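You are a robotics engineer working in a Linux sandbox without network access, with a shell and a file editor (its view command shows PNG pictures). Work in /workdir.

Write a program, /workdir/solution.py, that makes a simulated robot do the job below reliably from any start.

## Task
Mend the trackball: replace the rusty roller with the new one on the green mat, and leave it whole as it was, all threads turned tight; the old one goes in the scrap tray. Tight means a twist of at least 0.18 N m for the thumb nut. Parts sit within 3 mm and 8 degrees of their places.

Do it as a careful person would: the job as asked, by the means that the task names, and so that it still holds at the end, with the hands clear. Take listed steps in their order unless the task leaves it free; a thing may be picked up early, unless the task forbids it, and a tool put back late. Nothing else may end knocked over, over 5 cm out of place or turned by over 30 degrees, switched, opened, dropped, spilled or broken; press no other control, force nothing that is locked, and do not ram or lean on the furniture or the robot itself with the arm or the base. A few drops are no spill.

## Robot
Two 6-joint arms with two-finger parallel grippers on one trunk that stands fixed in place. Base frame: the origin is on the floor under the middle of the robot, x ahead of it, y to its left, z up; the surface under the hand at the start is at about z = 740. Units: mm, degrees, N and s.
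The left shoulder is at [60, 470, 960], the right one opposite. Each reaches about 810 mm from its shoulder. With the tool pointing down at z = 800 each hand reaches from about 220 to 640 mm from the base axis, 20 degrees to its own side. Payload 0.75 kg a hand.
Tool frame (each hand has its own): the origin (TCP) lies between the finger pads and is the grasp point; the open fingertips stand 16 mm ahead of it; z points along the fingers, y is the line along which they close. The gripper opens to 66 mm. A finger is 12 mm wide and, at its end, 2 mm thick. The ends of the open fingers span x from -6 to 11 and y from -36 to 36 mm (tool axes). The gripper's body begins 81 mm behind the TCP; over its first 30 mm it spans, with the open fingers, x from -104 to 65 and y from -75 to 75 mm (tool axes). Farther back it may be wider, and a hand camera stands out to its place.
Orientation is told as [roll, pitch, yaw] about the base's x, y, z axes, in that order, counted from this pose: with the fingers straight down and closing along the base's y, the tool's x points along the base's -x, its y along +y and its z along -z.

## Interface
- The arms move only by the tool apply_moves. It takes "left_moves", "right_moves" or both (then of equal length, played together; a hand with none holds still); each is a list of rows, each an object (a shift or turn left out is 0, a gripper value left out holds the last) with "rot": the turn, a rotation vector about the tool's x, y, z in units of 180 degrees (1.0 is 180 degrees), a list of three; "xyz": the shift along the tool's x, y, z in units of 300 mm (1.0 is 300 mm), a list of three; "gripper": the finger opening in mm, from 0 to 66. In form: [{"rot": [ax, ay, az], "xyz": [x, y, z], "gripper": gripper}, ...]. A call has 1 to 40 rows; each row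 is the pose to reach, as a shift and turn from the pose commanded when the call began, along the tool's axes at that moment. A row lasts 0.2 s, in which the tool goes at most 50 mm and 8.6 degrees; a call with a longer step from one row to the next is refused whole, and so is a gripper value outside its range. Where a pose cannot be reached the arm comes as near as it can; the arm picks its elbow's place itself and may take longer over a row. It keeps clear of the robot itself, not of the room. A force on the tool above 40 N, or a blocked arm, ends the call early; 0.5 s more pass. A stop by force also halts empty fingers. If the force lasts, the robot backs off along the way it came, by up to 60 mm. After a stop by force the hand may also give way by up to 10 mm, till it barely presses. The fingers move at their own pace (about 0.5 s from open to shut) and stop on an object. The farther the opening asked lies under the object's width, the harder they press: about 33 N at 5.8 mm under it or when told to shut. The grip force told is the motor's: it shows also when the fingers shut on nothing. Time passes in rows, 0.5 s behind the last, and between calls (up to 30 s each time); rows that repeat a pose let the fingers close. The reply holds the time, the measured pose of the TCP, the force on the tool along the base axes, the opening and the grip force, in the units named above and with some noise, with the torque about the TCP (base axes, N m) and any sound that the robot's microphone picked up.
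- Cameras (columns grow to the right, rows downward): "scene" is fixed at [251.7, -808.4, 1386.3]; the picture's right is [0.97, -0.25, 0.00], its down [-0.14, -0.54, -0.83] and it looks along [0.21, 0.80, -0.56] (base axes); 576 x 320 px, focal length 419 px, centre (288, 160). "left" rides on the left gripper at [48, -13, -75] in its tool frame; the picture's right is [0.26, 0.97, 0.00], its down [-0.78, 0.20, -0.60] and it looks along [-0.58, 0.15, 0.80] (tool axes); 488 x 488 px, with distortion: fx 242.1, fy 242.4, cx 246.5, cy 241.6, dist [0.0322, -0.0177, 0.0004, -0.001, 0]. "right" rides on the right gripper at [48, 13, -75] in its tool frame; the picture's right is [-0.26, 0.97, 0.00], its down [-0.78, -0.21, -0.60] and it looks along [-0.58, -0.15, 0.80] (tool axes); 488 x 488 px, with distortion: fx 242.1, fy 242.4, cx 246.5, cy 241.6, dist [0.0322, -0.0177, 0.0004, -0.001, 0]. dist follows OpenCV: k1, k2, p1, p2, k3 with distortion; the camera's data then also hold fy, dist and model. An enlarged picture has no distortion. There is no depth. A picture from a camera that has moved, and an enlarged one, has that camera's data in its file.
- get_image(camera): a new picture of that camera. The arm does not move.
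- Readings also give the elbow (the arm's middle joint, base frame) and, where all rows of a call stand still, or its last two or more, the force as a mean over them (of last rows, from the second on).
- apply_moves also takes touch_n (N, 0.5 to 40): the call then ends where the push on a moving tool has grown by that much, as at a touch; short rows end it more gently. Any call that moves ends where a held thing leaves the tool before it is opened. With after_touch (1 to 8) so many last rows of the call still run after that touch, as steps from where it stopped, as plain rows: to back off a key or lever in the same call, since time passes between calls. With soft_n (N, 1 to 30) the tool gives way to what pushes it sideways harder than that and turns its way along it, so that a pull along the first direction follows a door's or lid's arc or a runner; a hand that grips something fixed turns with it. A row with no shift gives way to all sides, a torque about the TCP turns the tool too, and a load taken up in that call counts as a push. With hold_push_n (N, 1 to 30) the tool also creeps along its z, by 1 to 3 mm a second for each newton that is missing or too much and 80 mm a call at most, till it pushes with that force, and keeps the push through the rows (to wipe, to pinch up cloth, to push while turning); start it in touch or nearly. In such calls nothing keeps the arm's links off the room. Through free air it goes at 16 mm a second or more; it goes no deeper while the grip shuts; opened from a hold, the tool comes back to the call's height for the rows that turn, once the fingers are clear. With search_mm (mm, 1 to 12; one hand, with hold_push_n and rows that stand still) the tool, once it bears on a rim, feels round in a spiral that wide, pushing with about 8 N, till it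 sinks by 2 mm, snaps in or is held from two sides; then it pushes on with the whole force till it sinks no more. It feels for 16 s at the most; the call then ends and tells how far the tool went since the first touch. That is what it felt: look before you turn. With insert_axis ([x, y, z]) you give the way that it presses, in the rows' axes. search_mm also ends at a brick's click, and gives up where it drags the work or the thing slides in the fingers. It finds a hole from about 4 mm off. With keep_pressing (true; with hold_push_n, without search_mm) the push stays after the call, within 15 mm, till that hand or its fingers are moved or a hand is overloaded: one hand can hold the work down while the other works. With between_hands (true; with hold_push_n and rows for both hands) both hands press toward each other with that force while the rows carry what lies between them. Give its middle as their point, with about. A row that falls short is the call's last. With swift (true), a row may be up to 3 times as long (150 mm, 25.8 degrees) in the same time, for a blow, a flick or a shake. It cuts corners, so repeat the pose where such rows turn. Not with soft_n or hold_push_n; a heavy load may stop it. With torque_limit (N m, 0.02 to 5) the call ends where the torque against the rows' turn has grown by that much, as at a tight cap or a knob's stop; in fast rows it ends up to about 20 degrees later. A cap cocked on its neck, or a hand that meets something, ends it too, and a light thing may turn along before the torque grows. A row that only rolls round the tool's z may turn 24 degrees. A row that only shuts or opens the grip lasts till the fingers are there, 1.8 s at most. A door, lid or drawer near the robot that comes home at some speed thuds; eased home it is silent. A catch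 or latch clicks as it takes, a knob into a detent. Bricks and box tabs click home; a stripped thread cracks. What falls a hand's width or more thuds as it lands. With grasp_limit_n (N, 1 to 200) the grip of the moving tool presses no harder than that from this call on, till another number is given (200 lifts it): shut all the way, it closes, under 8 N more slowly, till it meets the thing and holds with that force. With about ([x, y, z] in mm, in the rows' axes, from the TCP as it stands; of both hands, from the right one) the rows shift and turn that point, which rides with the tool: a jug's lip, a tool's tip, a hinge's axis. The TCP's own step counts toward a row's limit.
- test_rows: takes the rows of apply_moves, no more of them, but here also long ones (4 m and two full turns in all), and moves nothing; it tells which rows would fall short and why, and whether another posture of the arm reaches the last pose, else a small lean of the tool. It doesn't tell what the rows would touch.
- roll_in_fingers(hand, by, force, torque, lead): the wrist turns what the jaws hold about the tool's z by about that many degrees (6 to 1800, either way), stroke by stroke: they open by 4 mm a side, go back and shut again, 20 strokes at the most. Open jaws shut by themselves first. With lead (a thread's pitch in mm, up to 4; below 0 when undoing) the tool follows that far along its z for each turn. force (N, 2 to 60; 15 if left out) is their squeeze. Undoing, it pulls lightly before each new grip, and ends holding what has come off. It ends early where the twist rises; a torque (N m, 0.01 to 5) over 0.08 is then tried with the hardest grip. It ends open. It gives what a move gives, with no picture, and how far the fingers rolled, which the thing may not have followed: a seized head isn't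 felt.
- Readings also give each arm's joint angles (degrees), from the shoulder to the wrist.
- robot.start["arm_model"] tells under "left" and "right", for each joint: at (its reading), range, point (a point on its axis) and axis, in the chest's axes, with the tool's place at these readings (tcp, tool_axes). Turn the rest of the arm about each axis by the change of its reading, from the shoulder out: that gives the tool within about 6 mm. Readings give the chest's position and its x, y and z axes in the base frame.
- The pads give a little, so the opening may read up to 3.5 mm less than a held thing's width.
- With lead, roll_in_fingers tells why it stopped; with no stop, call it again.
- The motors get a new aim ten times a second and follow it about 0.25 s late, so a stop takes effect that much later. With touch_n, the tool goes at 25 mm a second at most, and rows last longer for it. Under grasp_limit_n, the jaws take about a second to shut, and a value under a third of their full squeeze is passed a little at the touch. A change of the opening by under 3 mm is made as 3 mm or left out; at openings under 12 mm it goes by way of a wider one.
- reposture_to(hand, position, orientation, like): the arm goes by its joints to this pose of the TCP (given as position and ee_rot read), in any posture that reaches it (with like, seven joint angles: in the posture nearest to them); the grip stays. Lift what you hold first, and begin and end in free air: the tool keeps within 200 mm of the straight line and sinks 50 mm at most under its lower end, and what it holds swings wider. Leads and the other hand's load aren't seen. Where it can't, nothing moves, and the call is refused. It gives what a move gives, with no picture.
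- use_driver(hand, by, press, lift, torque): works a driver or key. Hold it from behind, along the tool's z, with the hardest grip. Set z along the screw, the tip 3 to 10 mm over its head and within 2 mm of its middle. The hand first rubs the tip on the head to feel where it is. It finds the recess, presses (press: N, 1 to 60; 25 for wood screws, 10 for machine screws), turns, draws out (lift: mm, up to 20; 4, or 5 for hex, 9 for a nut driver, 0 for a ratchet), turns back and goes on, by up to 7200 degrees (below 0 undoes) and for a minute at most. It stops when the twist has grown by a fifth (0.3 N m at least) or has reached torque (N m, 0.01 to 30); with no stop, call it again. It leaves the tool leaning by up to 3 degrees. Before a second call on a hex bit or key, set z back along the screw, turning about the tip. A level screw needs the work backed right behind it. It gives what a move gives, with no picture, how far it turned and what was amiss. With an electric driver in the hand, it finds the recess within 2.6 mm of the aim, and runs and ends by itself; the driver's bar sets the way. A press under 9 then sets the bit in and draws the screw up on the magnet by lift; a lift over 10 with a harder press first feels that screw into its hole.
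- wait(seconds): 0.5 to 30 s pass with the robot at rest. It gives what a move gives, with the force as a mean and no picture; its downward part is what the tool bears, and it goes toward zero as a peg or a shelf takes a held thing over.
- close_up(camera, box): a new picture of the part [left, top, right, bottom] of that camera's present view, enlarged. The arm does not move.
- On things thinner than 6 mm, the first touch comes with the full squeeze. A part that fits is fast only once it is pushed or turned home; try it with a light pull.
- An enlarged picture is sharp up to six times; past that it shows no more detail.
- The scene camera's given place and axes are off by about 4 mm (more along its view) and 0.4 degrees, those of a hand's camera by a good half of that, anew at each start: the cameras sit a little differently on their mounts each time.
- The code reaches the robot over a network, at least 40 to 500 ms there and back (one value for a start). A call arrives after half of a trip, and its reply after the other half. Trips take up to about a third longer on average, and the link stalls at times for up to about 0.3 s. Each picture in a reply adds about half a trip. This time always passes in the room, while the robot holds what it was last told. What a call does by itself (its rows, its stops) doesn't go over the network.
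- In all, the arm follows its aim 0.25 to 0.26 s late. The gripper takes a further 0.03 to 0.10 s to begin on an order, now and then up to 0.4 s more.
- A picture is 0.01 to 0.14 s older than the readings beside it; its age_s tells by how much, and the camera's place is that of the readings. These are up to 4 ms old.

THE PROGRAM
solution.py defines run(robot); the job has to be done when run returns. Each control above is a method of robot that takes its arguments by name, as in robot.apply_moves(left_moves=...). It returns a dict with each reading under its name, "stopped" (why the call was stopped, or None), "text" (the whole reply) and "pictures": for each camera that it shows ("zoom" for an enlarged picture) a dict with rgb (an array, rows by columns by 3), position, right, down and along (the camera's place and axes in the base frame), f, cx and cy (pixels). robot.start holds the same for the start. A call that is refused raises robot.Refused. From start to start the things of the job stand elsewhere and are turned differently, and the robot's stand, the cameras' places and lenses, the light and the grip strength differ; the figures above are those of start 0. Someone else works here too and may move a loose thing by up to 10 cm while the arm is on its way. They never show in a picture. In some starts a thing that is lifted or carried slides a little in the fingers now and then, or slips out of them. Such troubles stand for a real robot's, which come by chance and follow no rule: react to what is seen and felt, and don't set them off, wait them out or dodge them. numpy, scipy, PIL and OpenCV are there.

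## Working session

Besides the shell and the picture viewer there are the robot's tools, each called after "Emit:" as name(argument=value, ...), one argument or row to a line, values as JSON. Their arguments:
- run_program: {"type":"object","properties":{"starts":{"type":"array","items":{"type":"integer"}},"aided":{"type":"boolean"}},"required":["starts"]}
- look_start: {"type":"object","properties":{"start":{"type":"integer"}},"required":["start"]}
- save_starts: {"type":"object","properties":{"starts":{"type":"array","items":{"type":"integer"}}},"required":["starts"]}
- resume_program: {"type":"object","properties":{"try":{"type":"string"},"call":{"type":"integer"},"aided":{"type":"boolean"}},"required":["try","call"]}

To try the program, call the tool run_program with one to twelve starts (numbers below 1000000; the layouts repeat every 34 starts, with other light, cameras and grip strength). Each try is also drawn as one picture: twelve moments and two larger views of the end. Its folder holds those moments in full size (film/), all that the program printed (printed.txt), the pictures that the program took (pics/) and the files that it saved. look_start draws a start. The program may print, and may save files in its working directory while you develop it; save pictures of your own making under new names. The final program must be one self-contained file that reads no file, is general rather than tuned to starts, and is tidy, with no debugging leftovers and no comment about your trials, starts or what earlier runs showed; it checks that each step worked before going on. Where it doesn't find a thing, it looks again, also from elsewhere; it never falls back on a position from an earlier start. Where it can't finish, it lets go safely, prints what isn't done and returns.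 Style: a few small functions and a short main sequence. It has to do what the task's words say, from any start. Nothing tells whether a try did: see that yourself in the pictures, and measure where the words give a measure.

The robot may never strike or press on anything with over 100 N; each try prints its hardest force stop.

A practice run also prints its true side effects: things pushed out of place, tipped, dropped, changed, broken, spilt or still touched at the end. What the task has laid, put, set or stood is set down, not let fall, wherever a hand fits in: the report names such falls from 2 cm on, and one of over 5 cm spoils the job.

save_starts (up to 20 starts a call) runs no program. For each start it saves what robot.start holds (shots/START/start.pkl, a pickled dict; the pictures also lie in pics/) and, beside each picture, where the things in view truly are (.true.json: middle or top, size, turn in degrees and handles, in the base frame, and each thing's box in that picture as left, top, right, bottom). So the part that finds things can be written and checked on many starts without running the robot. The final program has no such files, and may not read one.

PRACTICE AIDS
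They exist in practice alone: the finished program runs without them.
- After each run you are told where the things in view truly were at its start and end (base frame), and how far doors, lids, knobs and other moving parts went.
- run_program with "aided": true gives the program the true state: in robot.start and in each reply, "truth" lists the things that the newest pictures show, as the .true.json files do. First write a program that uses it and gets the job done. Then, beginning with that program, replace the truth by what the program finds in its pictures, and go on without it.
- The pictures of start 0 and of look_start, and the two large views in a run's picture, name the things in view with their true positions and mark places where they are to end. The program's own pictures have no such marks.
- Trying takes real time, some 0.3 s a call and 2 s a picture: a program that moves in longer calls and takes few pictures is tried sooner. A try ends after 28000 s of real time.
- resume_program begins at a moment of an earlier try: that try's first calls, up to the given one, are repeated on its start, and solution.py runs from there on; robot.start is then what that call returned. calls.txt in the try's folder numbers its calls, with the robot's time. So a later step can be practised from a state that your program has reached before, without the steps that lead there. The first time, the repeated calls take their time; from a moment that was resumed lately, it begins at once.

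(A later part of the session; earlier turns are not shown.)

```bash
cd /workdir; cat runs/022_start9/notes.txt
```

```text
tighten 630 thumb nut cover l
  see 632 cover [29.9  0.7 47.2  0.3] true [30.   1.  52.5] -90.0 0
  see 632 thumb nut [-18.6  48.1  56.9   0.3] true [-19.   48.   63.5] 154.0 0
   nut_height 632 6.16 [(810.0, 154.0), (810.0, 94.0)]
  -> left cost 0.0 save 0.0 [  0.    0.    3.5  -0.    0.  -40. ]
surround 632 thumb nut l
  see 634 thumb nut [-18.5  48.   57.    0.5] true [-19.   48.   63.5] 154.0 0
spin 641 l
   wind 665 -0.06 
   wind 675 -0.02 
   wind 686 0.02 
   wind 699 0.02 
   wind 710 0.28 
  see 720 cover [29.5  1.4 47.2 -0.1] true [30.   1.  52.5] -90.0 0
  see 720 thumb nut [-18.7  49.1  51.2  -0.1] true [-19.   49.   57.5] 126.0 0
   nut_height 720 0.43 [(804.0, 126.0), (810.0, 93.0)]
loosen 720 thumb nut cover l
  see 722 cover [29.5  1.6 47.1  0. ] true [30.   1.  52.5] -90.0 0
  see 724 cover [29.4  1.4 47.2 -0.1] true [30.   1.  52.5] -90.0 0
  see 724 thumb nut [-18.8  49.   51.3  -0.1] true [-19.   49.   57.5] 126.0 0
   nut_height 724 0.62 [(804.0, 126.0), (810.0, 93.0)]
  -> left cost 7.4 save 0.0 [  0.2  -0.2   3.9  -1.9  -2.3 -40. ]
surround 724 thumb nut l
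  see 726 thumb nut [-18.8  49.   51.1   0.4] true [-19.   49.   57.5] 126.0 0
  settle 729 +8 () True [-0.2 -0.  -0.1 -0.1  0.   0. ]
spin 738 l
  see 763 cover [29.4  1.5 47.4 -0.1] true [29.   1.  52.5] -90.0 0
  see 763 thumb nut [-18.9  49.   56.9  -0.1] true [-19.   49.   63.5] -73.0 0
   nut_height 763 6.04 [(810.0, -73.0), (810.0, 93.0)]
put_aside 763 thumb nut l
  see 765 thumb nut [-19.   49.1  56.9  -0.3] true [-19.   49.   63.5] -73.0 0
  -> left cost 0.1 save 0.0 [  0.    0.    3.5  -0.    0.  -40. ]
surround 767 thumb nut l
  see 769 thumb nut [-19.1  49.   57.   -0.3] true [-19.   49.   63.5] -73.0 0
take 776 thumb nut l
  width 24.4 grasp [  0.2   0.2   3.4   0.1  -0.2 -40.1]
set_down 783 l
  hold 786 True [ -0.2   0.1   3.3   0.1  -1.1 -39.7] at [-98.2 -80.7  10.2] true [-98.  -81.   16.5] -89.0 0
  see 799 thumb nut [-98.6 -82.1  -0.4 -15. ] true [-99.  -82.    7.5] -88.0 0
END 801 cpu 8 looks 12
```

```bash
cd /workdir && ls src dev && wc -l src/* && cat dev/build.sh && cat src/10_geom* src/20_shapes* src/25_kinds*
```

```text
dev:
ba.py
base0.py
blob.py
build.sh
devtools.py
e1.py
e10.py
e11.py
e12.py
e2.py
e3.py
e4.py
e5.py
e6.py
e7.py
e8.py
e9.py
embed.sh
exp_base.py
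kin.py
lib.py
mont.py
ord.py
path.py
plot.py
show.py
sub.py
t1.py
t10.py
t11.py
t12.py
t13.py
t14.py
t15.py
t16.py
t17.py
t18.py
t19.py
t2.py
t20.py
t21.py
t22.py
t23.py
t24.py
t25.py
t26.py
t27.py
t28.py
t29.py
t3.py
t30.py
t4.py
t5.py
t6.py
t7.py
t8.py
t9.py
vis0.py
vt.py
z.py

src:
10_geom.py
20_shapes.py
25_kinds.py
30_picture.py
40_arm.py
50_find.py
60_bench.py
70_handle.py
80_nuts.py
90_main.py
  100 src/10_geom.py
   99 src/20_shapes.py
   83 src/25_kinds.py
  126 src/30_picture.py
  263 src/40_arm.py
   71 src/50_find.py
  172 src/60_bench.py
  171 src/70_handle.py
   78 src/80_nuts.py
   66 src/90_main.py
 1229 total
#!/bin/bash
# build.sh [extra files...] -> solution.py ; also dev/lib.py
cd /workdir; cat src/[0-9]*.py > dev/lib.py; cat dev/lib.py "$@" > solution.py; python3 -c "import ast;ast.parse(open('solution.py').read())"
"""Mend the trackball: open it, swap the rusty roller for the new one and close it again.

Lengths are in mm and angles in degrees. Poses are 4 x 4 matrices in the mat frame, whose origin
is the middle of the mat's top, with x away from the robot and z up. Each arm calibrates itself
from the outlines of the mat and of its own fingers in the pictures of its hand camera.
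"""
from collections import namedtuple
from contextlib import suppress
from itertools import product

import cv2
import numpy as np
from numpy.linalg import inv, norm
from scipy.ndimage import gaussian_filter1d
from scipy.spatial.transform import Rotation


class Trouble(Exception):
    """A step did not work."""


# ---------------------------------------------------------------- poses

DOWN = np.diag([-1.0, 1.0, -1.0])
UP = np.array([0.0, 0.0, 1.0])


def rot(vector):
    return cv2.Rodrigues(np.radians(np.asarray(vector, float)))[0]


def rotvec(matrix):
    return Rotation.from_matrix(matrix).as_rotvec(degrees=True)


def pose(place=(0, 0, 0), axes=np.eye(3)):
    matrix = np.eye(4)
    matrix[:3, :3], matrix[:3, 3] = axes, place
    return matrix


def flat(x, y, z=0.0, yaw=0.0):
    return pose((x, y, z), rot(UP * yaw))


def downward(place, yaw):
    """The pose of a hand that points down."""
    return pose(place, rot(UP * yaw) @ DOWN)


def apply(frame, points):
    return np.asarray(points, float) @ frame[:3, :3].T + frame[:3, 3]


def nudge(frame, step):
    """Shift a pose by step[:3] and turn it about its own origin by step[3:]."""
    return pose(frame[:3, 3] + step[:3], rot(step[3:]) @ frame[:3, :3])


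def gap(goal, frame):
    """The step that nudges frame onto goal."""
    return np.r_[goal[:3, 3] - frame[:3, 3], rotvec(goal[:3, :3] @ frame[:3, :3].T)]


def lifted(frame, height):
    return pose(UP * height) @ frame


def turned(frame, step):
    """A pose turned all the way round its own z, step by step."""
    return np.array([frame @ flat(0, 0, 0, yaw) for yaw in range(0, 360, step)])


def apart(one, other):
    return norm(one[:2, 3] - other[:2, 3])


def lean(hand):
    return np.degrees(np.arccos(np.clip(-hand[..., 2, 2], -1, 1)))


def heading(vector):
    return np.degrees(np.arctan2(vector[1], vector[0]))


def wrap(angle, period=360):
    return (angle + period / 2) % period - period / 2


def twists(axes, pivots, point):
    """Steps of a pose at point for one degree about each axis, as columns."""
    return np.vstack([np.radians(np.cross(axes, point - pivots)).T, np.transpose(axes)])


def free_twists(frame, point):
    """Steps of a pose at point for a shift along and a turn about each axis of frame."""
    shifts = np.vstack([frame[:3, :3], np.zeros((3, 3))])
    return np.hstack([shifts, twists(frame[:3, :3].T, frame[:3, 3], point)])


# ---------------------------------------------------------------- colours

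def green(c):
    return (c[..., 1] > 1.2 * c[..., 0] + 4) & (c[..., 1] > 45) & (c[..., 1] > 0.9 * c[..., 2])


def grey(c):
    return (c.min(-1) > 0.62 * c.max(-1)) & (c[..., 0] > 45) & ~green(c)


def pale(c):
    return grey(c) & (c[..., 0] > 85)


def dark(c):
    return (c.max(-1) < 125) & ~green(c)


def black(c):
    return c.max(-1) < 70


def gold(c):
    return (c[..., 2] < 0.68 * c[..., 1]) & (c[..., 1] > 0.6 * c[..., 0]) & (c[..., 0] >= c[..., 1]) & ~black(c)


def red(c):
    return (c[..., 0] > 1.7 * c[..., 1]) & (c[..., 2] > 0.7 * c[..., 1]) & ~black(c)


def brown(c):
    return (c[..., 0] > 1.4 * c[..., 1] + 4) & (c[..., 0] < 200) & (c[..., 1] - c[..., 2] > 0.16 * (c[..., 0] - c[..., 2]))


def anything(c):
    return c[..., 0] >= 0


def other_than(test):
    return lambda c: test(c) < 0.5


def dip(c):
    """How much darker, from 0 to 1, the middle third of the spots is than the other two thirds."""
    one, middle, two = np.split(c.mean(-1) + 5, 3, -1)
    return np.tanh(12 * np.maximum(0.98 - middle / np.minimum(one, two), 0))


def gap_in_gold(c):
    return dip(np.abs(c[..., :1] - c[..., 2:]))


# ---------------------------------------------------------------- shapes

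# A convex solid, with tests for the colours just inside and outside its outline.
Solid = namedtuple("Solid", "corners spacing inside outside")


def lathe(profile, x=0.0, y=0.0, count=72):
    """Corners of an upright round solid with the given (radius, height) profile."""
    angle = (np.arange(count) + 0.5) * 2 * np.pi / count
    return np.vstack([np.c_[x + r * np.cos(angle), y + r * np.sin(angle), np.full(count, z)] for r, z in profile])


def slab(half_x, half_y, profile):
    """Corners of a box whose upright edges are rounded with the given profile."""
    corners = lathe(profile)
    corners[:, :2] += np.sign(corners[:, :2]) * ([half_x, half_y] - corners[:, 0].max())
    return corners


def circle(radius, height, count=12):
    return lathe([(radius, height)], count=count)


def oblong(half_x, half_y, height):
    """Spots along the sides of a level rectangle."""
    shares = [(a, b) for a in (-1, 1) for b in (-0.75, -0.25, 0.25, 0.75)]
    return np.array([(a * half_x, b * half_y, height) for a, b in shares + [share[::-1] for share in shares]])


def arcs(radius, stations, span, count):
    """Spots across the top of a roller that lies along x."""
    angles = np.radians(np.linspace(-span, span, count))
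    return np.array([(x, radius * np.sin(a), 6.5 + radius * np.cos(a)) for x in stations for a in angles])


def grid(middle, half, cell, height=0.0):
    """Points of a level raster, rows along x and columns along y."""
    x, y = np.meshgrid(*(middle[i] + np.arange(-half[i], half[i] + cell / 2, cell) for i in (0, 1)), indexing="ij")
    return np.stack([x, y, np.full(x.shape, height)], -1)


def box_distance(points, half):
    """How far points lie outside a box about the origin; below zero inside it."""
    beyond = np.abs(points[..., :len(half)]) - half
    return norm(np.maximum(beyond, 0), axis=-1) + np.minimum(beyond.max(-1), 0)


# ---------------------------------------------------------------- what the things are like

TABLE_HEIGHT = 740.0
MAT_HALF, MAT_THICKNESS = (135, 290), 6.5
MAT = [Solid(slab(*MAT_HALF, [(0.1, -MAT_THICKNESS), (0.1, 0)]), 6, green, pale)]
TIP = 16.3
FINGER_END = np.array([(-1.88, 32.94, TIP), (8.18, 32.94, TIP), (8.18, 35.04, TIP),
                       (-13.6, 36.06, -17.4), (15.12, 48.73, -17.4)])
FINGERS = [Solid(FINGER_END * (-1, side, -1), 1, black, lambda c: c.max(-1) > 80) for side in (1, -1)]


def finger_spots(opening):
    """Spots on the edges of each finger, in the frame of the fingertips."""
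    spots = np.array([(x + x_slope * up, opening / 2 + y + y_slope * up, -up) for up in range(0, 97, 6)
                      for x, x_slope in ((-2, -0.35), (3, 0), (8.2, 0.21)) for y, y_slope in ((0, 0.06), (2.1, 0.41))])
    return np.array([spots, spots * (1, -1, 1)])


PALM = np.array([(x, y, -97) for x in (-104, -20, 65) for y in (-75, 0, 75)])
LEAFLET_FOOT, LEAFLET_SLOPE = 205, 0.7
RIM, PLATE, THREAD = 47, 3.5, 6
STUDS = [(-48, 48), (48, -48)]
SLOT = flat(26.3, 0, 15.7, 90)

# A thing's origin is the middle of its underside. It is found by its marks, which are colour tests at spots,
# tried in steps of cell mm and turn degrees; least is the rating that counts as found. It looks the same
# after a turn by period. The edges of its solids give its exact pose.
Looks = namedtuple("Looks", "marks cell turn period least solids")
# The fingers aim at a height on its axis, with their tips at one of the lows. They may be turned round it
# in steps of turn, and lean by up to sway towards either finger.
Grip = namedtuple("Grip", "height lows opening width turn sway")
# Blocks are rounded boxes (middle, half size, rounding) for the hand to avoid. A deck (half size, height)
# is a face that other things may lie on.
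Kind = namedtuple("Kind", "looks radius blocks grip deck", defaults=(None, None))

CASE = Kind(
    Looks([(dark, oblong(60, 60, RIM)), (dark, oblong(52, 52, 5)), (other_than(dark), oblong(70, 70, RIM))],
          3, 5, 90, 0.5,
          [Solid(slab(65, 65, [(12, 2), (12, RIM)]), 3, dark, other_than(dark)),
           Solid(slab(9.75, 9.75, [(0.1, 11.8)]), 1.5, green, dark)]),
    87,
    [((63.5 * x, 63.5 * y, 23.5), (65 - 63.5 * abs(x), 65 - 63.5 * abs(y), 23.5), 0)
     for x, y in ((1, 0), (-1, 0), (0, 1), (0, -1))]
    + [((*stud, 0), (0, 0, top - radius), radius) for stud in STUDS for radius, top in ((6, RIM), (3, 61.5))],
    deck=((62, 62), 8))
COVER = Kind(
    Looks([(dark, circle(24.5, 12.5, 4)), (dip, lathe([(42, PLATE), (24.5, 12.5), (48, PLATE)], count=12)),
           (pale, oblong(60, 60, PLATE)), (other_than(pale), oblong(71, 71, PLATE))], 3, 5, 90, 0.35,
          [Solid(slab(65, 65, [(12, 1.4), (12, 2.7), (11.2, PLATE)]), 3, pale, lambda c: green(c) | (c.max(-1) < 110)),
           Solid(lathe([(28.6, PLATE), (28.6, 11.7)]), 2, dark, pale)]),
    87, [((0, 0, PLATE / 2), (65, 65, PLATE / 2), 0), ((0, 0, 0), (17, 17, 0), 12.5)],
    Grip(8, [5], 66, 56, 15, 0), ((65, 65), PLATE))
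NUT = Kind(
    Looks([(gold, circle(9, 14, 8)), (gap_in_gold, lathe([(6, 14), (1.5, 14), (-6, 14)], count=6)),
           (other_than(gold), circle(21, 9))], 1.5, 360, 360, 0.5,
          [Solid(lathe([(12.2, 14)]), 1, gold, anything), Solid(lathe([(3.2, 14)]), 0.5, anything, gold)]),
    13, [((0, 0, 7), (6, 6, 1), 6)], Grip(9, [3.5], 38, 24.3, 10, 0))
BALL = Kind(
    Looks([(gold, circle(20, 25.4)), (other_than(gold), circle(33, 25.4))], 3, 360, 360, 0.55,
          [Solid(lathe([(25.4 * np.sin(a), 25.4 + 25.4 * np.cos(a)) for a in np.linspace(0.1, 3, 24)], count=48),
                 2, gold, other_than(gold))]),
    25.4, [((0, 0, 25.4), (0, 0, 0), 25.4)], Grip(25.4, [18], 66, 49.5, 15, 0))
RING = Kind(
    Looks([(dark, circle(16.5, 9)), (green, circle(3, 4.5, 4)), (green, circle(28, 4.5))], 1.5, 360, 360, 0.65,
          [Solid(lathe([(18.9, 0), (18.9, 9)]), 2, dark, green)]),
    19, [((0, 0, 0), (10, 10, 0), 9)])
TRAY = Kind(
    Looks([(red, circle(30, 12, 8)), (red, oblong(50, 37, 22)), (other_than(red), oblong(63, 50, 22))],
          3, 6, 180, 0.6, []),
    68,
    [((53.5 * x, 41 * y, 11), (55 - 53.5 * abs(x), 42.5 - 41 * abs(y), 11), 0)
     for x, y in ((1, 0), (-1, 0), (0, 1), (0, -1))],
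    deck=((52, 39.5), 4.5))
BANDS = [(dip, arcs(6.3, (x - 2.6, x, x + 2.6), *spread)) for spread in ((20, 2), (70, 9)) for x in (-13.8, 13.8)]
BAND_ENDS = [(other_than(dip), arcs(14, (x - 2.6, x, x + 2.6), 70, 2)) for x in (-13.8, 13.8)]
COLLARS = [(dip, arcs(6.3, (1.09 * x, x, 1.15 * x), 45, 9)) for x in (-14, 14)]
STEEL_ROLLER = Kind(
    Looks(BANDS + [(grey, arcs(3, (x,), 40, 2)) for x in (0, -9, 9)] + BAND_ENDS, 1, 10, 180, 0.2, []),
    20, [((0, 0, 6.5), (14, 0, 0), 6.5)], Grip(6.5, [2, 4], 24, 11, 180, 20))
RUSTY_ROLLER = STEEL_ROLLER._replace(
    looks=Looks([(brown, arcs(3, (x,), 40, 2)) for x in (0, -9, 9)] + BANDS[2:], 1, 10, 180, 0.2, []))
```

```bash
cd /workdir && cat src/30_picture* src/40_arm* src/50_find*
```

```text
# ---------------------------------------------------------------- pictures

Fit = namedtuple("Fit", "pose information pull hits")


def outline(solid, eye):
    """Points along a convex solid's outline as seen from an eye above it, and their tangents."""
    shadow = (solid.corners[:, :2] - eye[:2]) / np.maximum(eye[2] - solid.corners[:, 2:], 1)
    ring = solid.corners[cv2.convexHull(shadow.astype(np.float32), returnPoints=False)[:, 0]]
    sides = np.roll(ring, -1, 0) - ring
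    starts = np.r_[0, np.cumsum(norm(sides, axis=1))]
    along = np.arange(0, starts[-1], solid.spacing)
    side = np.searchsorted(starts, along, "right") - 1
    tangents = sides[side] / norm(sides[side], axis=1, keepdims=True)
    return ring[side] + tangents * (along - starts[side])[:, None], tangents


class Picture:
    """A camera's picture. told is the camera's pose as read, camera the best estimate of it."""

    def __init__(self, data):
        self.rgb = data["rgb"].astype(np.float32)
        self.focal = np.array([data["f"], data.get("fy", data["f"])])
        self.centre = np.array([data["cx"], data["cy"]]) - 0.5
        self.dist = np.array(data.get("dist", np.zeros(5)), float)
        axes = Rotation.from_matrix(np.array([data["right"], data["down"], data["along"]]).T)
        self.told = self.camera = pose(data["position"], axes.as_matrix())
        self.clear = np.pad(np.ones(np.subtract(self.rgb.shape[:2], 10), np.uint8), 5)

    def pixels(self, points, camera=None):
        local = apply(inv(self.camera if camera is None else camera), points)
        x, y = (np.clip(local[..., i] / np.maximum(local[..., 2], 1), -1.25, 1.25) for i in (0, 1))
        k1, k2, p1, p2, k3 = self.dist
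        r = x * x + y * y
        swell = 1 + r * (k1 + r * (k2 + r * k3))
        bent = [x * swell + 2 * p1 * x * y + p2 * (r + 2 * x * x), y * swell + p1 * (r + 2 * y * y) + 2 * p2 * x * y]
        return np.stack(bent, -1) * self.focal + self.centre

    def blank(self, points):
        """Leave the part of the picture that these points span out of account."""
        hull = cv2.convexHull(self.pixels(points).astype(np.int32))
        cv2.fillConvexPoly(self.clear, hull, 0)
        cv2.polylines(self.clear, [hull], True, 0, 5)

    def shows(self, pixels):
        columns, rows = (np.clip(pixels[..., i].astype(int), 0, self.clear.shape[1 - i] - 1) for i in (0, 1))
        return self.clear[rows, columns] > 0

    def shown(self, solid, at):
        """How many points of the outline of a solid at a pose are in view."""
        points = outline(solid, (inv(at) @ self.camera)[:3, 3])[0]
        return self.shows(self.pixels(apply(at, points))).sum()

    def colours(self, pixels):
        pixels = pixels.astype(np.float32)
        return cv2.remap(self.rgb, pixels[..., 0], pixels[..., 1], cv2.INTER_LINEAR)

    def edges(self, solid, camera, reach):
        """Outline points with a fitting edge within reach pixels, those edges and their normals."""
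        points, tangents = outline(solid, camera[:3, 3])
        pixels = self.pixels(points, camera)
        along = self.pixels(points + 0.1 * tangents, camera) - pixels
        along /= norm(along, axis=1, keepdims=True) + 1e-12
        normals = np.c_[-along[:, 1], along[:, 0]]
        offsets = np.arange(-reach - 3, reach + 3.1, 0.5)
        line = pixels[:, None] + normals[:, None] * offsets[:, None]
        colours = sum(self.colours(line + along[:, None] * k) for k in (-1, 0, 1)) / 3
        rise = norm(gaussian_filter1d((colours / 255) ** 2.2, 1.5, axis=1, order=1), axis=2)
        before, here, after = rise[:, 5:-7], rise[:, 6:-6], rise[:, 7:-5]
        fitting = solid.inside(colours[:, :-12]) & solid.outside(colours[:, 12:]) & self.shows(line[:, 6:-6])
        fitting &= (here >= before) & (here > after) & (here > 0.002)
        best = np.arange(len(points)), np.argmax(here * fitting, 1)
        fine = 0.25 * (before - after)[best] / np.minimum((before - 2 * here + after)[best], -1e-9)
        found = pixels + normals * (offsets[best[1] + 6] + fine)[:, None]
        keep = fitting[best]
        return points[keep], found[keep], normals[keep]

    def fit(self, solids, camera_at, spread, reaches):
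        """Find the step, of prior covariance spread, for which camera_at(step) sees the solids' edges."""
        step, prior = np.zeros(6), inv(spread)
        for reach in reaches:
            parts = [self.edges(solid, camera_at(step), reach) for solid in solids]
            points, found, normals = (np.concatenate(part) for part in zip(*parts))
            scale = reach / 6
            for _ in range(3):
                miss, *moved = (((self.pixels(points, camera_at(step + d)) - found) * normals).sum(1)
                                for d in np.vstack([np.zeros(6), 1e-3 * np.eye(6)]))
                slopes = (np.array(moved) - miss) / 1e-3
                weighted = slopes / (scale ** 2 + miss ** 2) / 3
                information, pull = weighted @ slopes.T, -weighted @ miss
                change = np.linalg.solve(information + prior, pull - prior @ step)
                step = step + change
        close = np.split(np.abs(miss) < 1, np.cumsum([len(part[0]) for part in parts])[:-1])
        return Fit(step, information, pull - information @ change, np.array([c.sum() for c in close]))

    def fit_camera(self, solids, guess, spread, reaches):
        fit = self.fit(solids, lambda step: nudge(guess, step), spread, reaches)
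        return fit._replace(pose=nudge(guess, fit.pose))

    def fit_thing(self, solids, guess, slack, reaches):
        """The pose of a thing, which may differ from guess by about slack along and about its own axes."""
        fit = self.fit(solids, lambda step: inv(guess @ nudge(np.eye(4), step)) @ self.camera,
                       np.diag(np.square(slack)) + 1e-6 * np.eye(6), reaches)
        return fit._replace(pose=guess @ nudge(np.eye(4), fit.pose))

    def rate(self, marks, places, axes):
        """How well, from 0 to 1, the marks of a thing with these axes show at each place."""
        rating = np.ones(len(places))
        for test, spots in marks:
            live = np.flatnonzero(rating > 0.08)
            for first in range(0, len(live), 4000):
                some = live[first:first + 4000]
                pixels = self.pixels(places[some, None] + spots @ axes.T)
                results = test(self.colours(pixels))
                shown = self.shows(pixels).reshape(len(some), -1, results.shape[1]).all(1)
                rating[some] *= (results * shown).mean(1) / (0.2 + 0.8 * shown.mean(1))
        return rating * (rating > 0.08)

    def match(self, marks, places, turns):
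        """The best rating of the marks among the places and the turned axes, and the pose that has it."""
        ratings = np.array([self.rate(marks, places, axes) for axes in turns])
        turn, place = np.unravel_index(ratings.argmax(), ratings.shape)
        alike = (ratings[turn] >= 0.97 * ratings.max()) & (norm(places - places[place], axis=1) < 15)
        return ratings.max(), pose(places[alike].mean(0), turns[turn])


# ---------------------------------------------------------------- arms

JOINTS = [0, 1, 3, 4, 5, 6]
SHOULDER, ELBOW, WRIST, ROLL = 1, 2, 4, 5
WRIST_REACH, WRIST_LENGTH = 595, 199.7
TIPS = pose((0, 0, TIP))
CAMERA_PLACE = {"left": (47.55, -12.56), "right": (47.55, 12.56)}


class Model:
    """An arm's geometry, and its errors as learnt from pictures.

    The errors are, six each: joint offsets, joint sag, joint gains, camera mount and robot base.
    """

    SPREAD = np.r_[[3] * 6, [0.7] * 6, [0.2] * 6, [3] * 3, [0.3] * 3, 20, 20, 5, 0.2, 0.2, 3]
    SCATTER = np.diag(np.square([0.2] * 3 + [0.04] * 3))

    def __init__(self, start, side, base):
        data, chest = start["arm_model"][side], np.array(start["chest position"])
        self.home, self.limits = np.array(data["at"])[JOINTS], np.array(data["range"])[JOINTS]
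        self.pivots, axes = np.array(data["point"])[JOINTS] + chest, np.array(data["axis"])[JOINTS]
        self.axes = axes / norm(axes, axis=1, keepdims=True)
        self.tool = pose(data["tcp"] + chest, rot(rotvec(np.transpose(data["tool_axes"]))))
        told = Picture(start["pictures"][side]).told
        self.mount = inv(self.tool) @ told
        self.mount[:2, 3] = CAMERA_PLACE[side]
        self.told_shift = self.tool @ self.mount @ inv(told)
        self.base, self.errors, self.trim = base, np.zeros(30), np.zeros(6)
        self.covariance = np.diag(self.SPREAD ** 2)
        self.sightings = []

    def chain(self, joints):
        """The TCP, joint axes and pivots of the faultless arm, in the robot's base frame."""
        frame, axes, pivots = np.eye(4), [], []
        for axis, pivot, angle in zip(self.axes, self.pivots, joints - self.home):
            axes.append(frame[:3, :3] @ axis)
            pivots.append(apply(frame, pivot))
            turn = rot(axis * angle)
            frame = frame @ pose(pivot - turn @ pivot, turn)
        return frame @ self.tool, np.array(axes), np.array(pivots)

    def features(self, joints):
        """How much each joint truly turns for a unit of its offset, its sag and its gain."""
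        tcp, axes, pivots = self.chain(joints)
        levers = np.cross(axes, tcp[:3, 3] - pivots)[:, 2] / 500
        return np.hstack([np.eye(6), np.diag(levers), np.diag(np.sin(np.radians(joints - self.home)))])

    def true_base(self):
        return nudge(np.eye(4), self.errors[24:]) @ self.base

    def true_mount(self):
        return nudge(self.mount, self.errors[18:24])

    def true_chain(self, joints):
        """The TCP, joint axes and pivots where they truly are, in the mat frame."""
        tcp, axes, pivots = self.chain(joints + self.features(joints) @ self.errors[:18])
        base = self.true_base()
        return nudge(base @ tcp, self.trim), axes @ base[:3, :3].T, apply(base, pivots)

    def camera(self, joints):
        """The camera's pose and its slopes by the errors; without joints, on a hand that points down."""
        slopes = np.zeros((6, 30))
        tcp, axes, pivots = (pose(axes=DOWN), None, None) if joints is None else self.true_chain(joints)
        camera = tcp @ self.true_mount()
        slopes[:, 18:24] = np.kron(np.eye(2), tcp[:3, :3])
        if joints is not None:
            slopes[:, :18] = twists(axes, pivots, camera[:3, 3]) @ self.features(joints)
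            slopes[:, 24:] = free_twists(pose(self.errors[24:27]), camera[:3, 3])
        return camera, slopes

    def sight(self, picture, solids, joints):
        """Fit the camera to solids of known place, within what the model allows."""
        guess, slopes = self.camera(joints)
        spread = slopes @ self.covariance @ slopes.T + 4 * self.SCATTER
        doubt = np.sqrt(np.diag(spread)) @ [1, 1, 1, 3, 3, 3]
        return picture.fit_camera(solids, guess, spread, [r for r in (50, 35, 24, 16, 10) if r < doubt] + [6, 3, 2])

    def learn(self, joints, fit):
        """Refit the errors to all sightings; what is left of the newest one becomes the trim."""
        soften = inv(np.eye(6) + fit.information @ self.SCATTER)
        self.sightings.append((joints, fit.pose, soften @ fit.information, soften @ fit.pull))
        self.trim = np.zeros(6)
        for _ in range(6):
            system, wanted = np.diag(self.SPREAD ** -2), -self.errors / self.SPREAD ** 2
            for seen_at, seen, information, pull in self.sightings:
                camera, slopes = self.camera(seen_at)
                left_over = information @ gap(seen, camera) + pull
                system += slopes.T @ information @ slopes
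                wanted += slopes.T @ left_over
            self.covariance = inv(system)
            change = self.covariance @ wanted
            self.errors = self.errors + change
            if norm(change) < 0.3:
                break
        if joints is not None:
            trim = self.SCATTER @ (left_over - information @ slopes @ change)
            self.trim = free_twists(pose(camera[:3, 3]), self.true_chain(joints)[0][:3, 3]) @ trim


def solve(chain, goal, joints):
    """Joint angles near the given ones at which chain puts the TCP at goal."""
    for _ in range(40):
        tcp, axes, pivots = chain(joints)
        change = np.linalg.lstsq(twists(axes, pivots, tcp[:3, 3]), gap(goal, tcp), rcond=None)[0]
        largest = np.abs(change).max()
        joints = joints + change * min(1, 15 / (largest + 1e-9))
        if largest < 0.01:
            return joints
    raise Trouble("a place is out of reach")


class Arm:
    """One arm, moved in the mat frame by where its fingertips truly are."""

    def __init__(self, robot, side, base):
        self.robot, self.side, self.sign = robot, side, 1 if side == "left" else -1
        self.model = Model(robot.start, side, base)
        self.read(robot.start)
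        self.order = None
        self.rest = downward(apply(base, (330, self.sign * 400, 1000)), 0)

    def read(self, reply):
        self.width = reply[self.side + "_width"]
        axes = Rotation.from_euler("xyz", reply[self.side + "_ee_rot"], degrees=True).as_matrix() @ DOWN
        self.twist = -axes[:, 2] @ reply[self.side + "_moment"]
        rough = np.array(reply[self.side + "_joint angles"])[JOINTS]
        tcp, *frame = self.model.chain(rough)
        weights = np.array([0.5] * 3 + [1] * 3)
        system = np.vstack([twists(*frame, tcp[:3, 3]) * weights[:, None], np.eye(6)])
        miss = gap(pose(reply[self.side + "_position"], axes), tcp) * weights
        self.joints = rough + np.linalg.lstsq(system, np.r_[miss, np.zeros(6)], rcond=None)[0]

    @property
    def hand(self):
        """The tool frame, moved forward to the fingertips."""
        return self.model.true_chain(self.joints)[0] @ TIPS

    @property
    def shoulder(self):
        return self.model.true_chain(self.joints)[2][SHOULDER]

    def posture(self, hands):
        """For each hand pose, the wrist's distance from the shoulder and about how far it is rolled."""
        out = hands[:, :3, 3] - hands[:, :3, 2] * (WRIST_LENGTH + TIP) - self.shoulder
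        return norm(out, axis=1), wrap(heading(-hands[:, :3, 0].T) - heading(out.T))

    def within_reach(self, hand):
        """That hand pose, leant towards the shoulder as far as it takes to reach it."""
        out = hand[:3, 3] - self.shoulder
        leant = np.array([nudge(hand, np.r_[0, 0, 0, np.cross(out, UP) / norm(out[:2]) * a]) for a in range(50)])
        fits = self.posture(leant)[0] <= WRIST_REACH + 2
        if not fits.any():
            raise Trouble("a place is out of reach")
        return leant[fits.argmax()]

    def look(self, learn=True):
        """Take a picture; with learn, improve the model from the mat's edges in it."""
        picture = Picture(self.robot.get_image(camera=self.side)["pictures"][self.side])
        model = self.model
        self.joints = solve(model.chain, model.told_shift @ picture.told @ inv(model.mount), self.joints)
        picture.camera = model.camera(self.joints)[0]
        for finger in finger_spots(self.width):
            picture.blank(apply(self.hand, finger))
        if learn:
            fit = model.sight(picture, MAT, self.joints)
            if fit.hits.sum() > 15:
                model.learn(self.joints, fit)
        picture.camera = model.camera(self.joints)[0]
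        return picture

    def slack(self, joints, sense):
        """How far the order must lead the joints to lower (1), hold (0) or raise (-1) the shoulder."""
        pivots = self.model.chain(joints)[2]
        lever = norm((pivots[WRIST] - pivots[SHOULDER])[:2]) / 510
        return np.eye(6)[SHOULDER] * lever * (1.15 * sense - 1.55)

    def held_order(self):
        """The joint angles that the motors aim at. After a stop, an absolute move makes them known again."""
        if self.order is None:
            self.order = self.joints + self.slack(self.joints, 0)
            tcp = self.model.chain(self.order)[0]
            angles = Rotation.from_matrix(tcp[:3, :3] @ DOWN).as_euler("xyz", degrees=True)
            with suppress(self.robot.Refused):
                self.read(self.robot.reposture_to(hand=self.side, position=tcp[:3, 3].tolist(),
                                                  orientation=angles.tolist(), like=np.insert(self.order, 2, 0).tolist()))
        return self.order

    def play(self, rows, order, **options):
        reply = self.robot.apply_moves(**{self.side + "_moves": rows}, **options)
        self.read(reply)
        self.order = None if reply["stopped"] else order
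        if reply["stopped"]:
            raise Trouble(f"the {self.side} arm was stopped: {reply['stopped']}")

    def send(self, orders, opening=None):
        """Play joint orders, in as many rows as the steps between them need."""
        path = [self.held_order()]
        for order in orders:
            step = gap(self.model.chain(order)[0], self.model.chain(path[-1])[0])
            path += list(np.linspace(path[-1], order, int(max(norm(step[:3]) / 45, norm(step[3:]) / 8)) + 2)[1:])
        for first in range(0, len(path) - 1, 40):
            origin, *tcps = (self.model.chain(order)[0] for order in path[first:first + 41])
            rows = [{"xyz": (step[:3, 3] / 300).tolist(), "rot": (rotvec(step[:3, :3]) / 180).tolist()}
                    for step in inv(origin) @ tcps]
            if opening is not None:
                rows[0]["gripper"] = float(opening)
            self.play(rows, path[first + len(rows)])

    def roll(self, *steps):
        """Play steps (turn, opening): roll the hand anticlockwise as seen from above, then set the fingers."""
        rows, angle = [], 0.0
        for turn, opening in steps:
            if turn:
                angles = np.linspace(angle, angle + turn, int(abs(turn) / 23) + 2)[1:]
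                rows += [{"rot": [0, 0, -a / 180]} for a in [*angles, angles[-1]]]
            angle += turn
            if opening is not None:
                rows.append({"rot": [0, 0, -angle / 180], "gripper": float(opening)})
        self.play(rows, self.held_order() + np.eye(6)[ROLL] * self.sign * angle)

    def grip(self, opening):
        self.roll((0, opening))

    def move(self, hand, pace=25, opening=None):
        """Take the fingertips straight to a pose, pace mm a row."""
        start, goal = self.hand, self.within_reach(hand)
        swing = Rotation.align_vectors([goal[:3, 2]], [start[:3, 2]])[0].as_rotvec(degrees=True)
        step = np.r_[goal[:3, 3] - start[:3, 3], swing]
        path, orders, sense = [self.joints], [], 0
        for share in np.linspace(0, 1, int(max(norm(step[:3]) / pace, norm(swing) / 4)) + 2)[1:]:
            path.append(solve(self.model.true_chain, nudge(start, step * share) @ inv(TIPS), path[-1]))
        path = np.array(path)
        last = wrap(path[-1, ROLL] - self.sign * heading((inv(nudge(start, step)) @ goal)[:, 0]))
        path[:, ROLL] = np.linspace(self.joints[ROLL], np.clip(last, -168, 168), len(path))
        for joints, ahead in zip(path, path[1:]):
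            sense = np.clip(sense + (ahead - joints)[SHOULDER] / 0.1, -1, 1)
            orders.append(ahead + self.slack(ahead, sense))
        self.send(orders + [orders[-1], ahead + self.slack(ahead, 0.3 * sense)], opening)

    def settle(self, hand, sideways=0.7, upright=1.2, tries=14):
        """Coax the sticking joints, a few mm a call, until the fingertips are at a pose; tell whether they are."""
        weights, costs = np.array([3, 3, 0.8, 1.2, 1.2, 2]), np.diag([3, 2, 1, 1, 1, 0.5])
        aim = self.joints[SHOULDER]
        for left in range(tries, -1, -1):
            order, miss = self.held_order(), gap(hand, self.hand)
            there = norm(miss[:2]) < sideways and abs(miss[2]) < upright and np.abs(miss[3:]).max() < 0.6 + sideways
            if there or not left:
                return there
            miss[2] = np.clip(miss[2], -4, 4)
            slopes = twists(*self.model.true_chain(self.joints)[1:], self.hand[:3, 3])
            change = np.linalg.lstsq(np.vstack([slopes * weights[:, None], costs]),
                                     np.r_[miss * weights, np.zeros(6)], rcond=None)[0]
            lead, unmet = change[SHOULDER], np.clip(aim - self.joints[SHOULDER], -1.5, 1.5)
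            if abs(miss[2]) < 0.7 * upright and abs(lead) < upright / 14:
                lead = 0
            elif lead * unmet > 0:
                lead += 0.8 * unmet
            order = self.joints + np.clip(order - self.joints, -1.2, 1.2) + 0.8 * change
            order[SHOULDER] = aim = self.joints[SHOULDER] + lead
            self.send([order + self.slack(order, np.sign(lead))] * 2 + [order + self.slack(order, 0)])


# ---------------------------------------------------------------- finding things

def find_mat(pictures):
    """The mat's rough pose in the base frame: the rectangle that holds the most green."""
    cell = 5
    points = grid((450, 50), (350, 650), cell, TABLE_HEIGHT + MAT_THICKNESS)
    votes = np.zeros(points.shape[:2], np.float32)
    for name, data in pictures.items():
        picture = Picture(data)
        colours = picture.colours(picture.pixels(points))
        votes += (green(colours) - 0.7 * pale(colours)) * (1 if name == "scene" else 0.3)
    window, best = grid((0, 0), (330, 330), cell), (0, None)
    for yaw in range(-30, 31, 2):
        inside = (np.abs(window @ rot(UP * yaw))[..., :2] < MAT_HALF).all(-1).astype(np.float32)
        score = cv2.filter2D(votes, -1, inside / inside.sum(), borderType=cv2.BORDER_CONSTANT)
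        if score.max() > best[0]:
            best = score.max(), flat(*points.reshape(-1, 3)[score.argmax()], yaw)
    return best[1] if best[0] > 0.15 else None


class Thing:
    """Something on the bench, and where it was last seen."""

    def __init__(self, name, kind, at=None):
        self.name, self.kind, self.pose = name, kind, at

    def distances(self, points):
        """How far the points are from each of the thing's blocks."""
        local = apply(inv(self.pose), points)
        return np.array([box_distance(local - middle, half) - rounding for middle, half, rounding in self.kind.blocks])

    def top(self):
        return self.pose[2, 3] + max(middle[2] + half[2] + rounding for middle, half, rounding in self.kind.blocks)

    def match(self, picture, places):
        looks, yaw = self.kind.looks, 0 if self.pose is None else heading(self.pose[:, 0])
        turns = [rot(UP * (yaw + wrap(turn, looks.period))) for turn in range(0, looks.period, looks.turn)]
        return picture.match(looks.marks, places, turns)

    def measure(self, picture, guesses, slack=(5, 5, 0.4, 0.1, 0.1, 4)):
        """Take the exact pose from a picture, if it shows the thing near one of the guesses."""
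        looks = self.kind.looks
        if looks.solids:
            reaches = [reach for reach in (24, 14, 8) if reach < self.kind.radius / 3] + [4, 2]
            fits = [picture.fit_thing(looks.solids, guess, slack, reaches[first:])
                    for guess in guesses for first in {0, len(reaches) - 2}]
            fit = max(fits, key=lambda fit: fit.hits.sum())
            shown = sum(picture.shown(solid, fit.pose) for solid in looks.solids)
            found, at = fit.hits.sum() > 10 + 0.3 * shown, fit.pose
        else:
            guess = guesses[0]
            places = apply(guess, grid((0, 0), (4 * looks.cell,) * 2, looks.cell / 4).reshape(-1, 3))
            turns = [guess[:3, :3] @ rot(UP * turn) for turn in range(-12, 13, 2)]
            rating, at = picture.match(looks.marks, places, turns)
            found = rating > looks.least
        if found:
            self.pose = at
        return found

    def grasps(self):
        """The poses that a hand may have on the thing, in the thing's frame."""
        grip, tips = self.kind.grip, finger_spots(self.kind.grip.opening)[:, :6]
        hands = []
        for pitch, sway, low in product(range(-30, 31, 3), range(-grip.sway, grip.sway + 1, 4), grip.lows):
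            axes = rot((sway, 0, 0)) @ rot((0, pitch, 0)) @ DOWN
            depth = (low - grip.height - (tips @ axes[2]).min()) / axes[2, 2]
            if depth > 1:
                hands.append(pose(UP * grip.height + axes[:, 2] * depth, axes))
        return (turned(np.eye(4), grip.turn)[:, None] @ np.array(hands)).reshape(-1, 4, 4)
```

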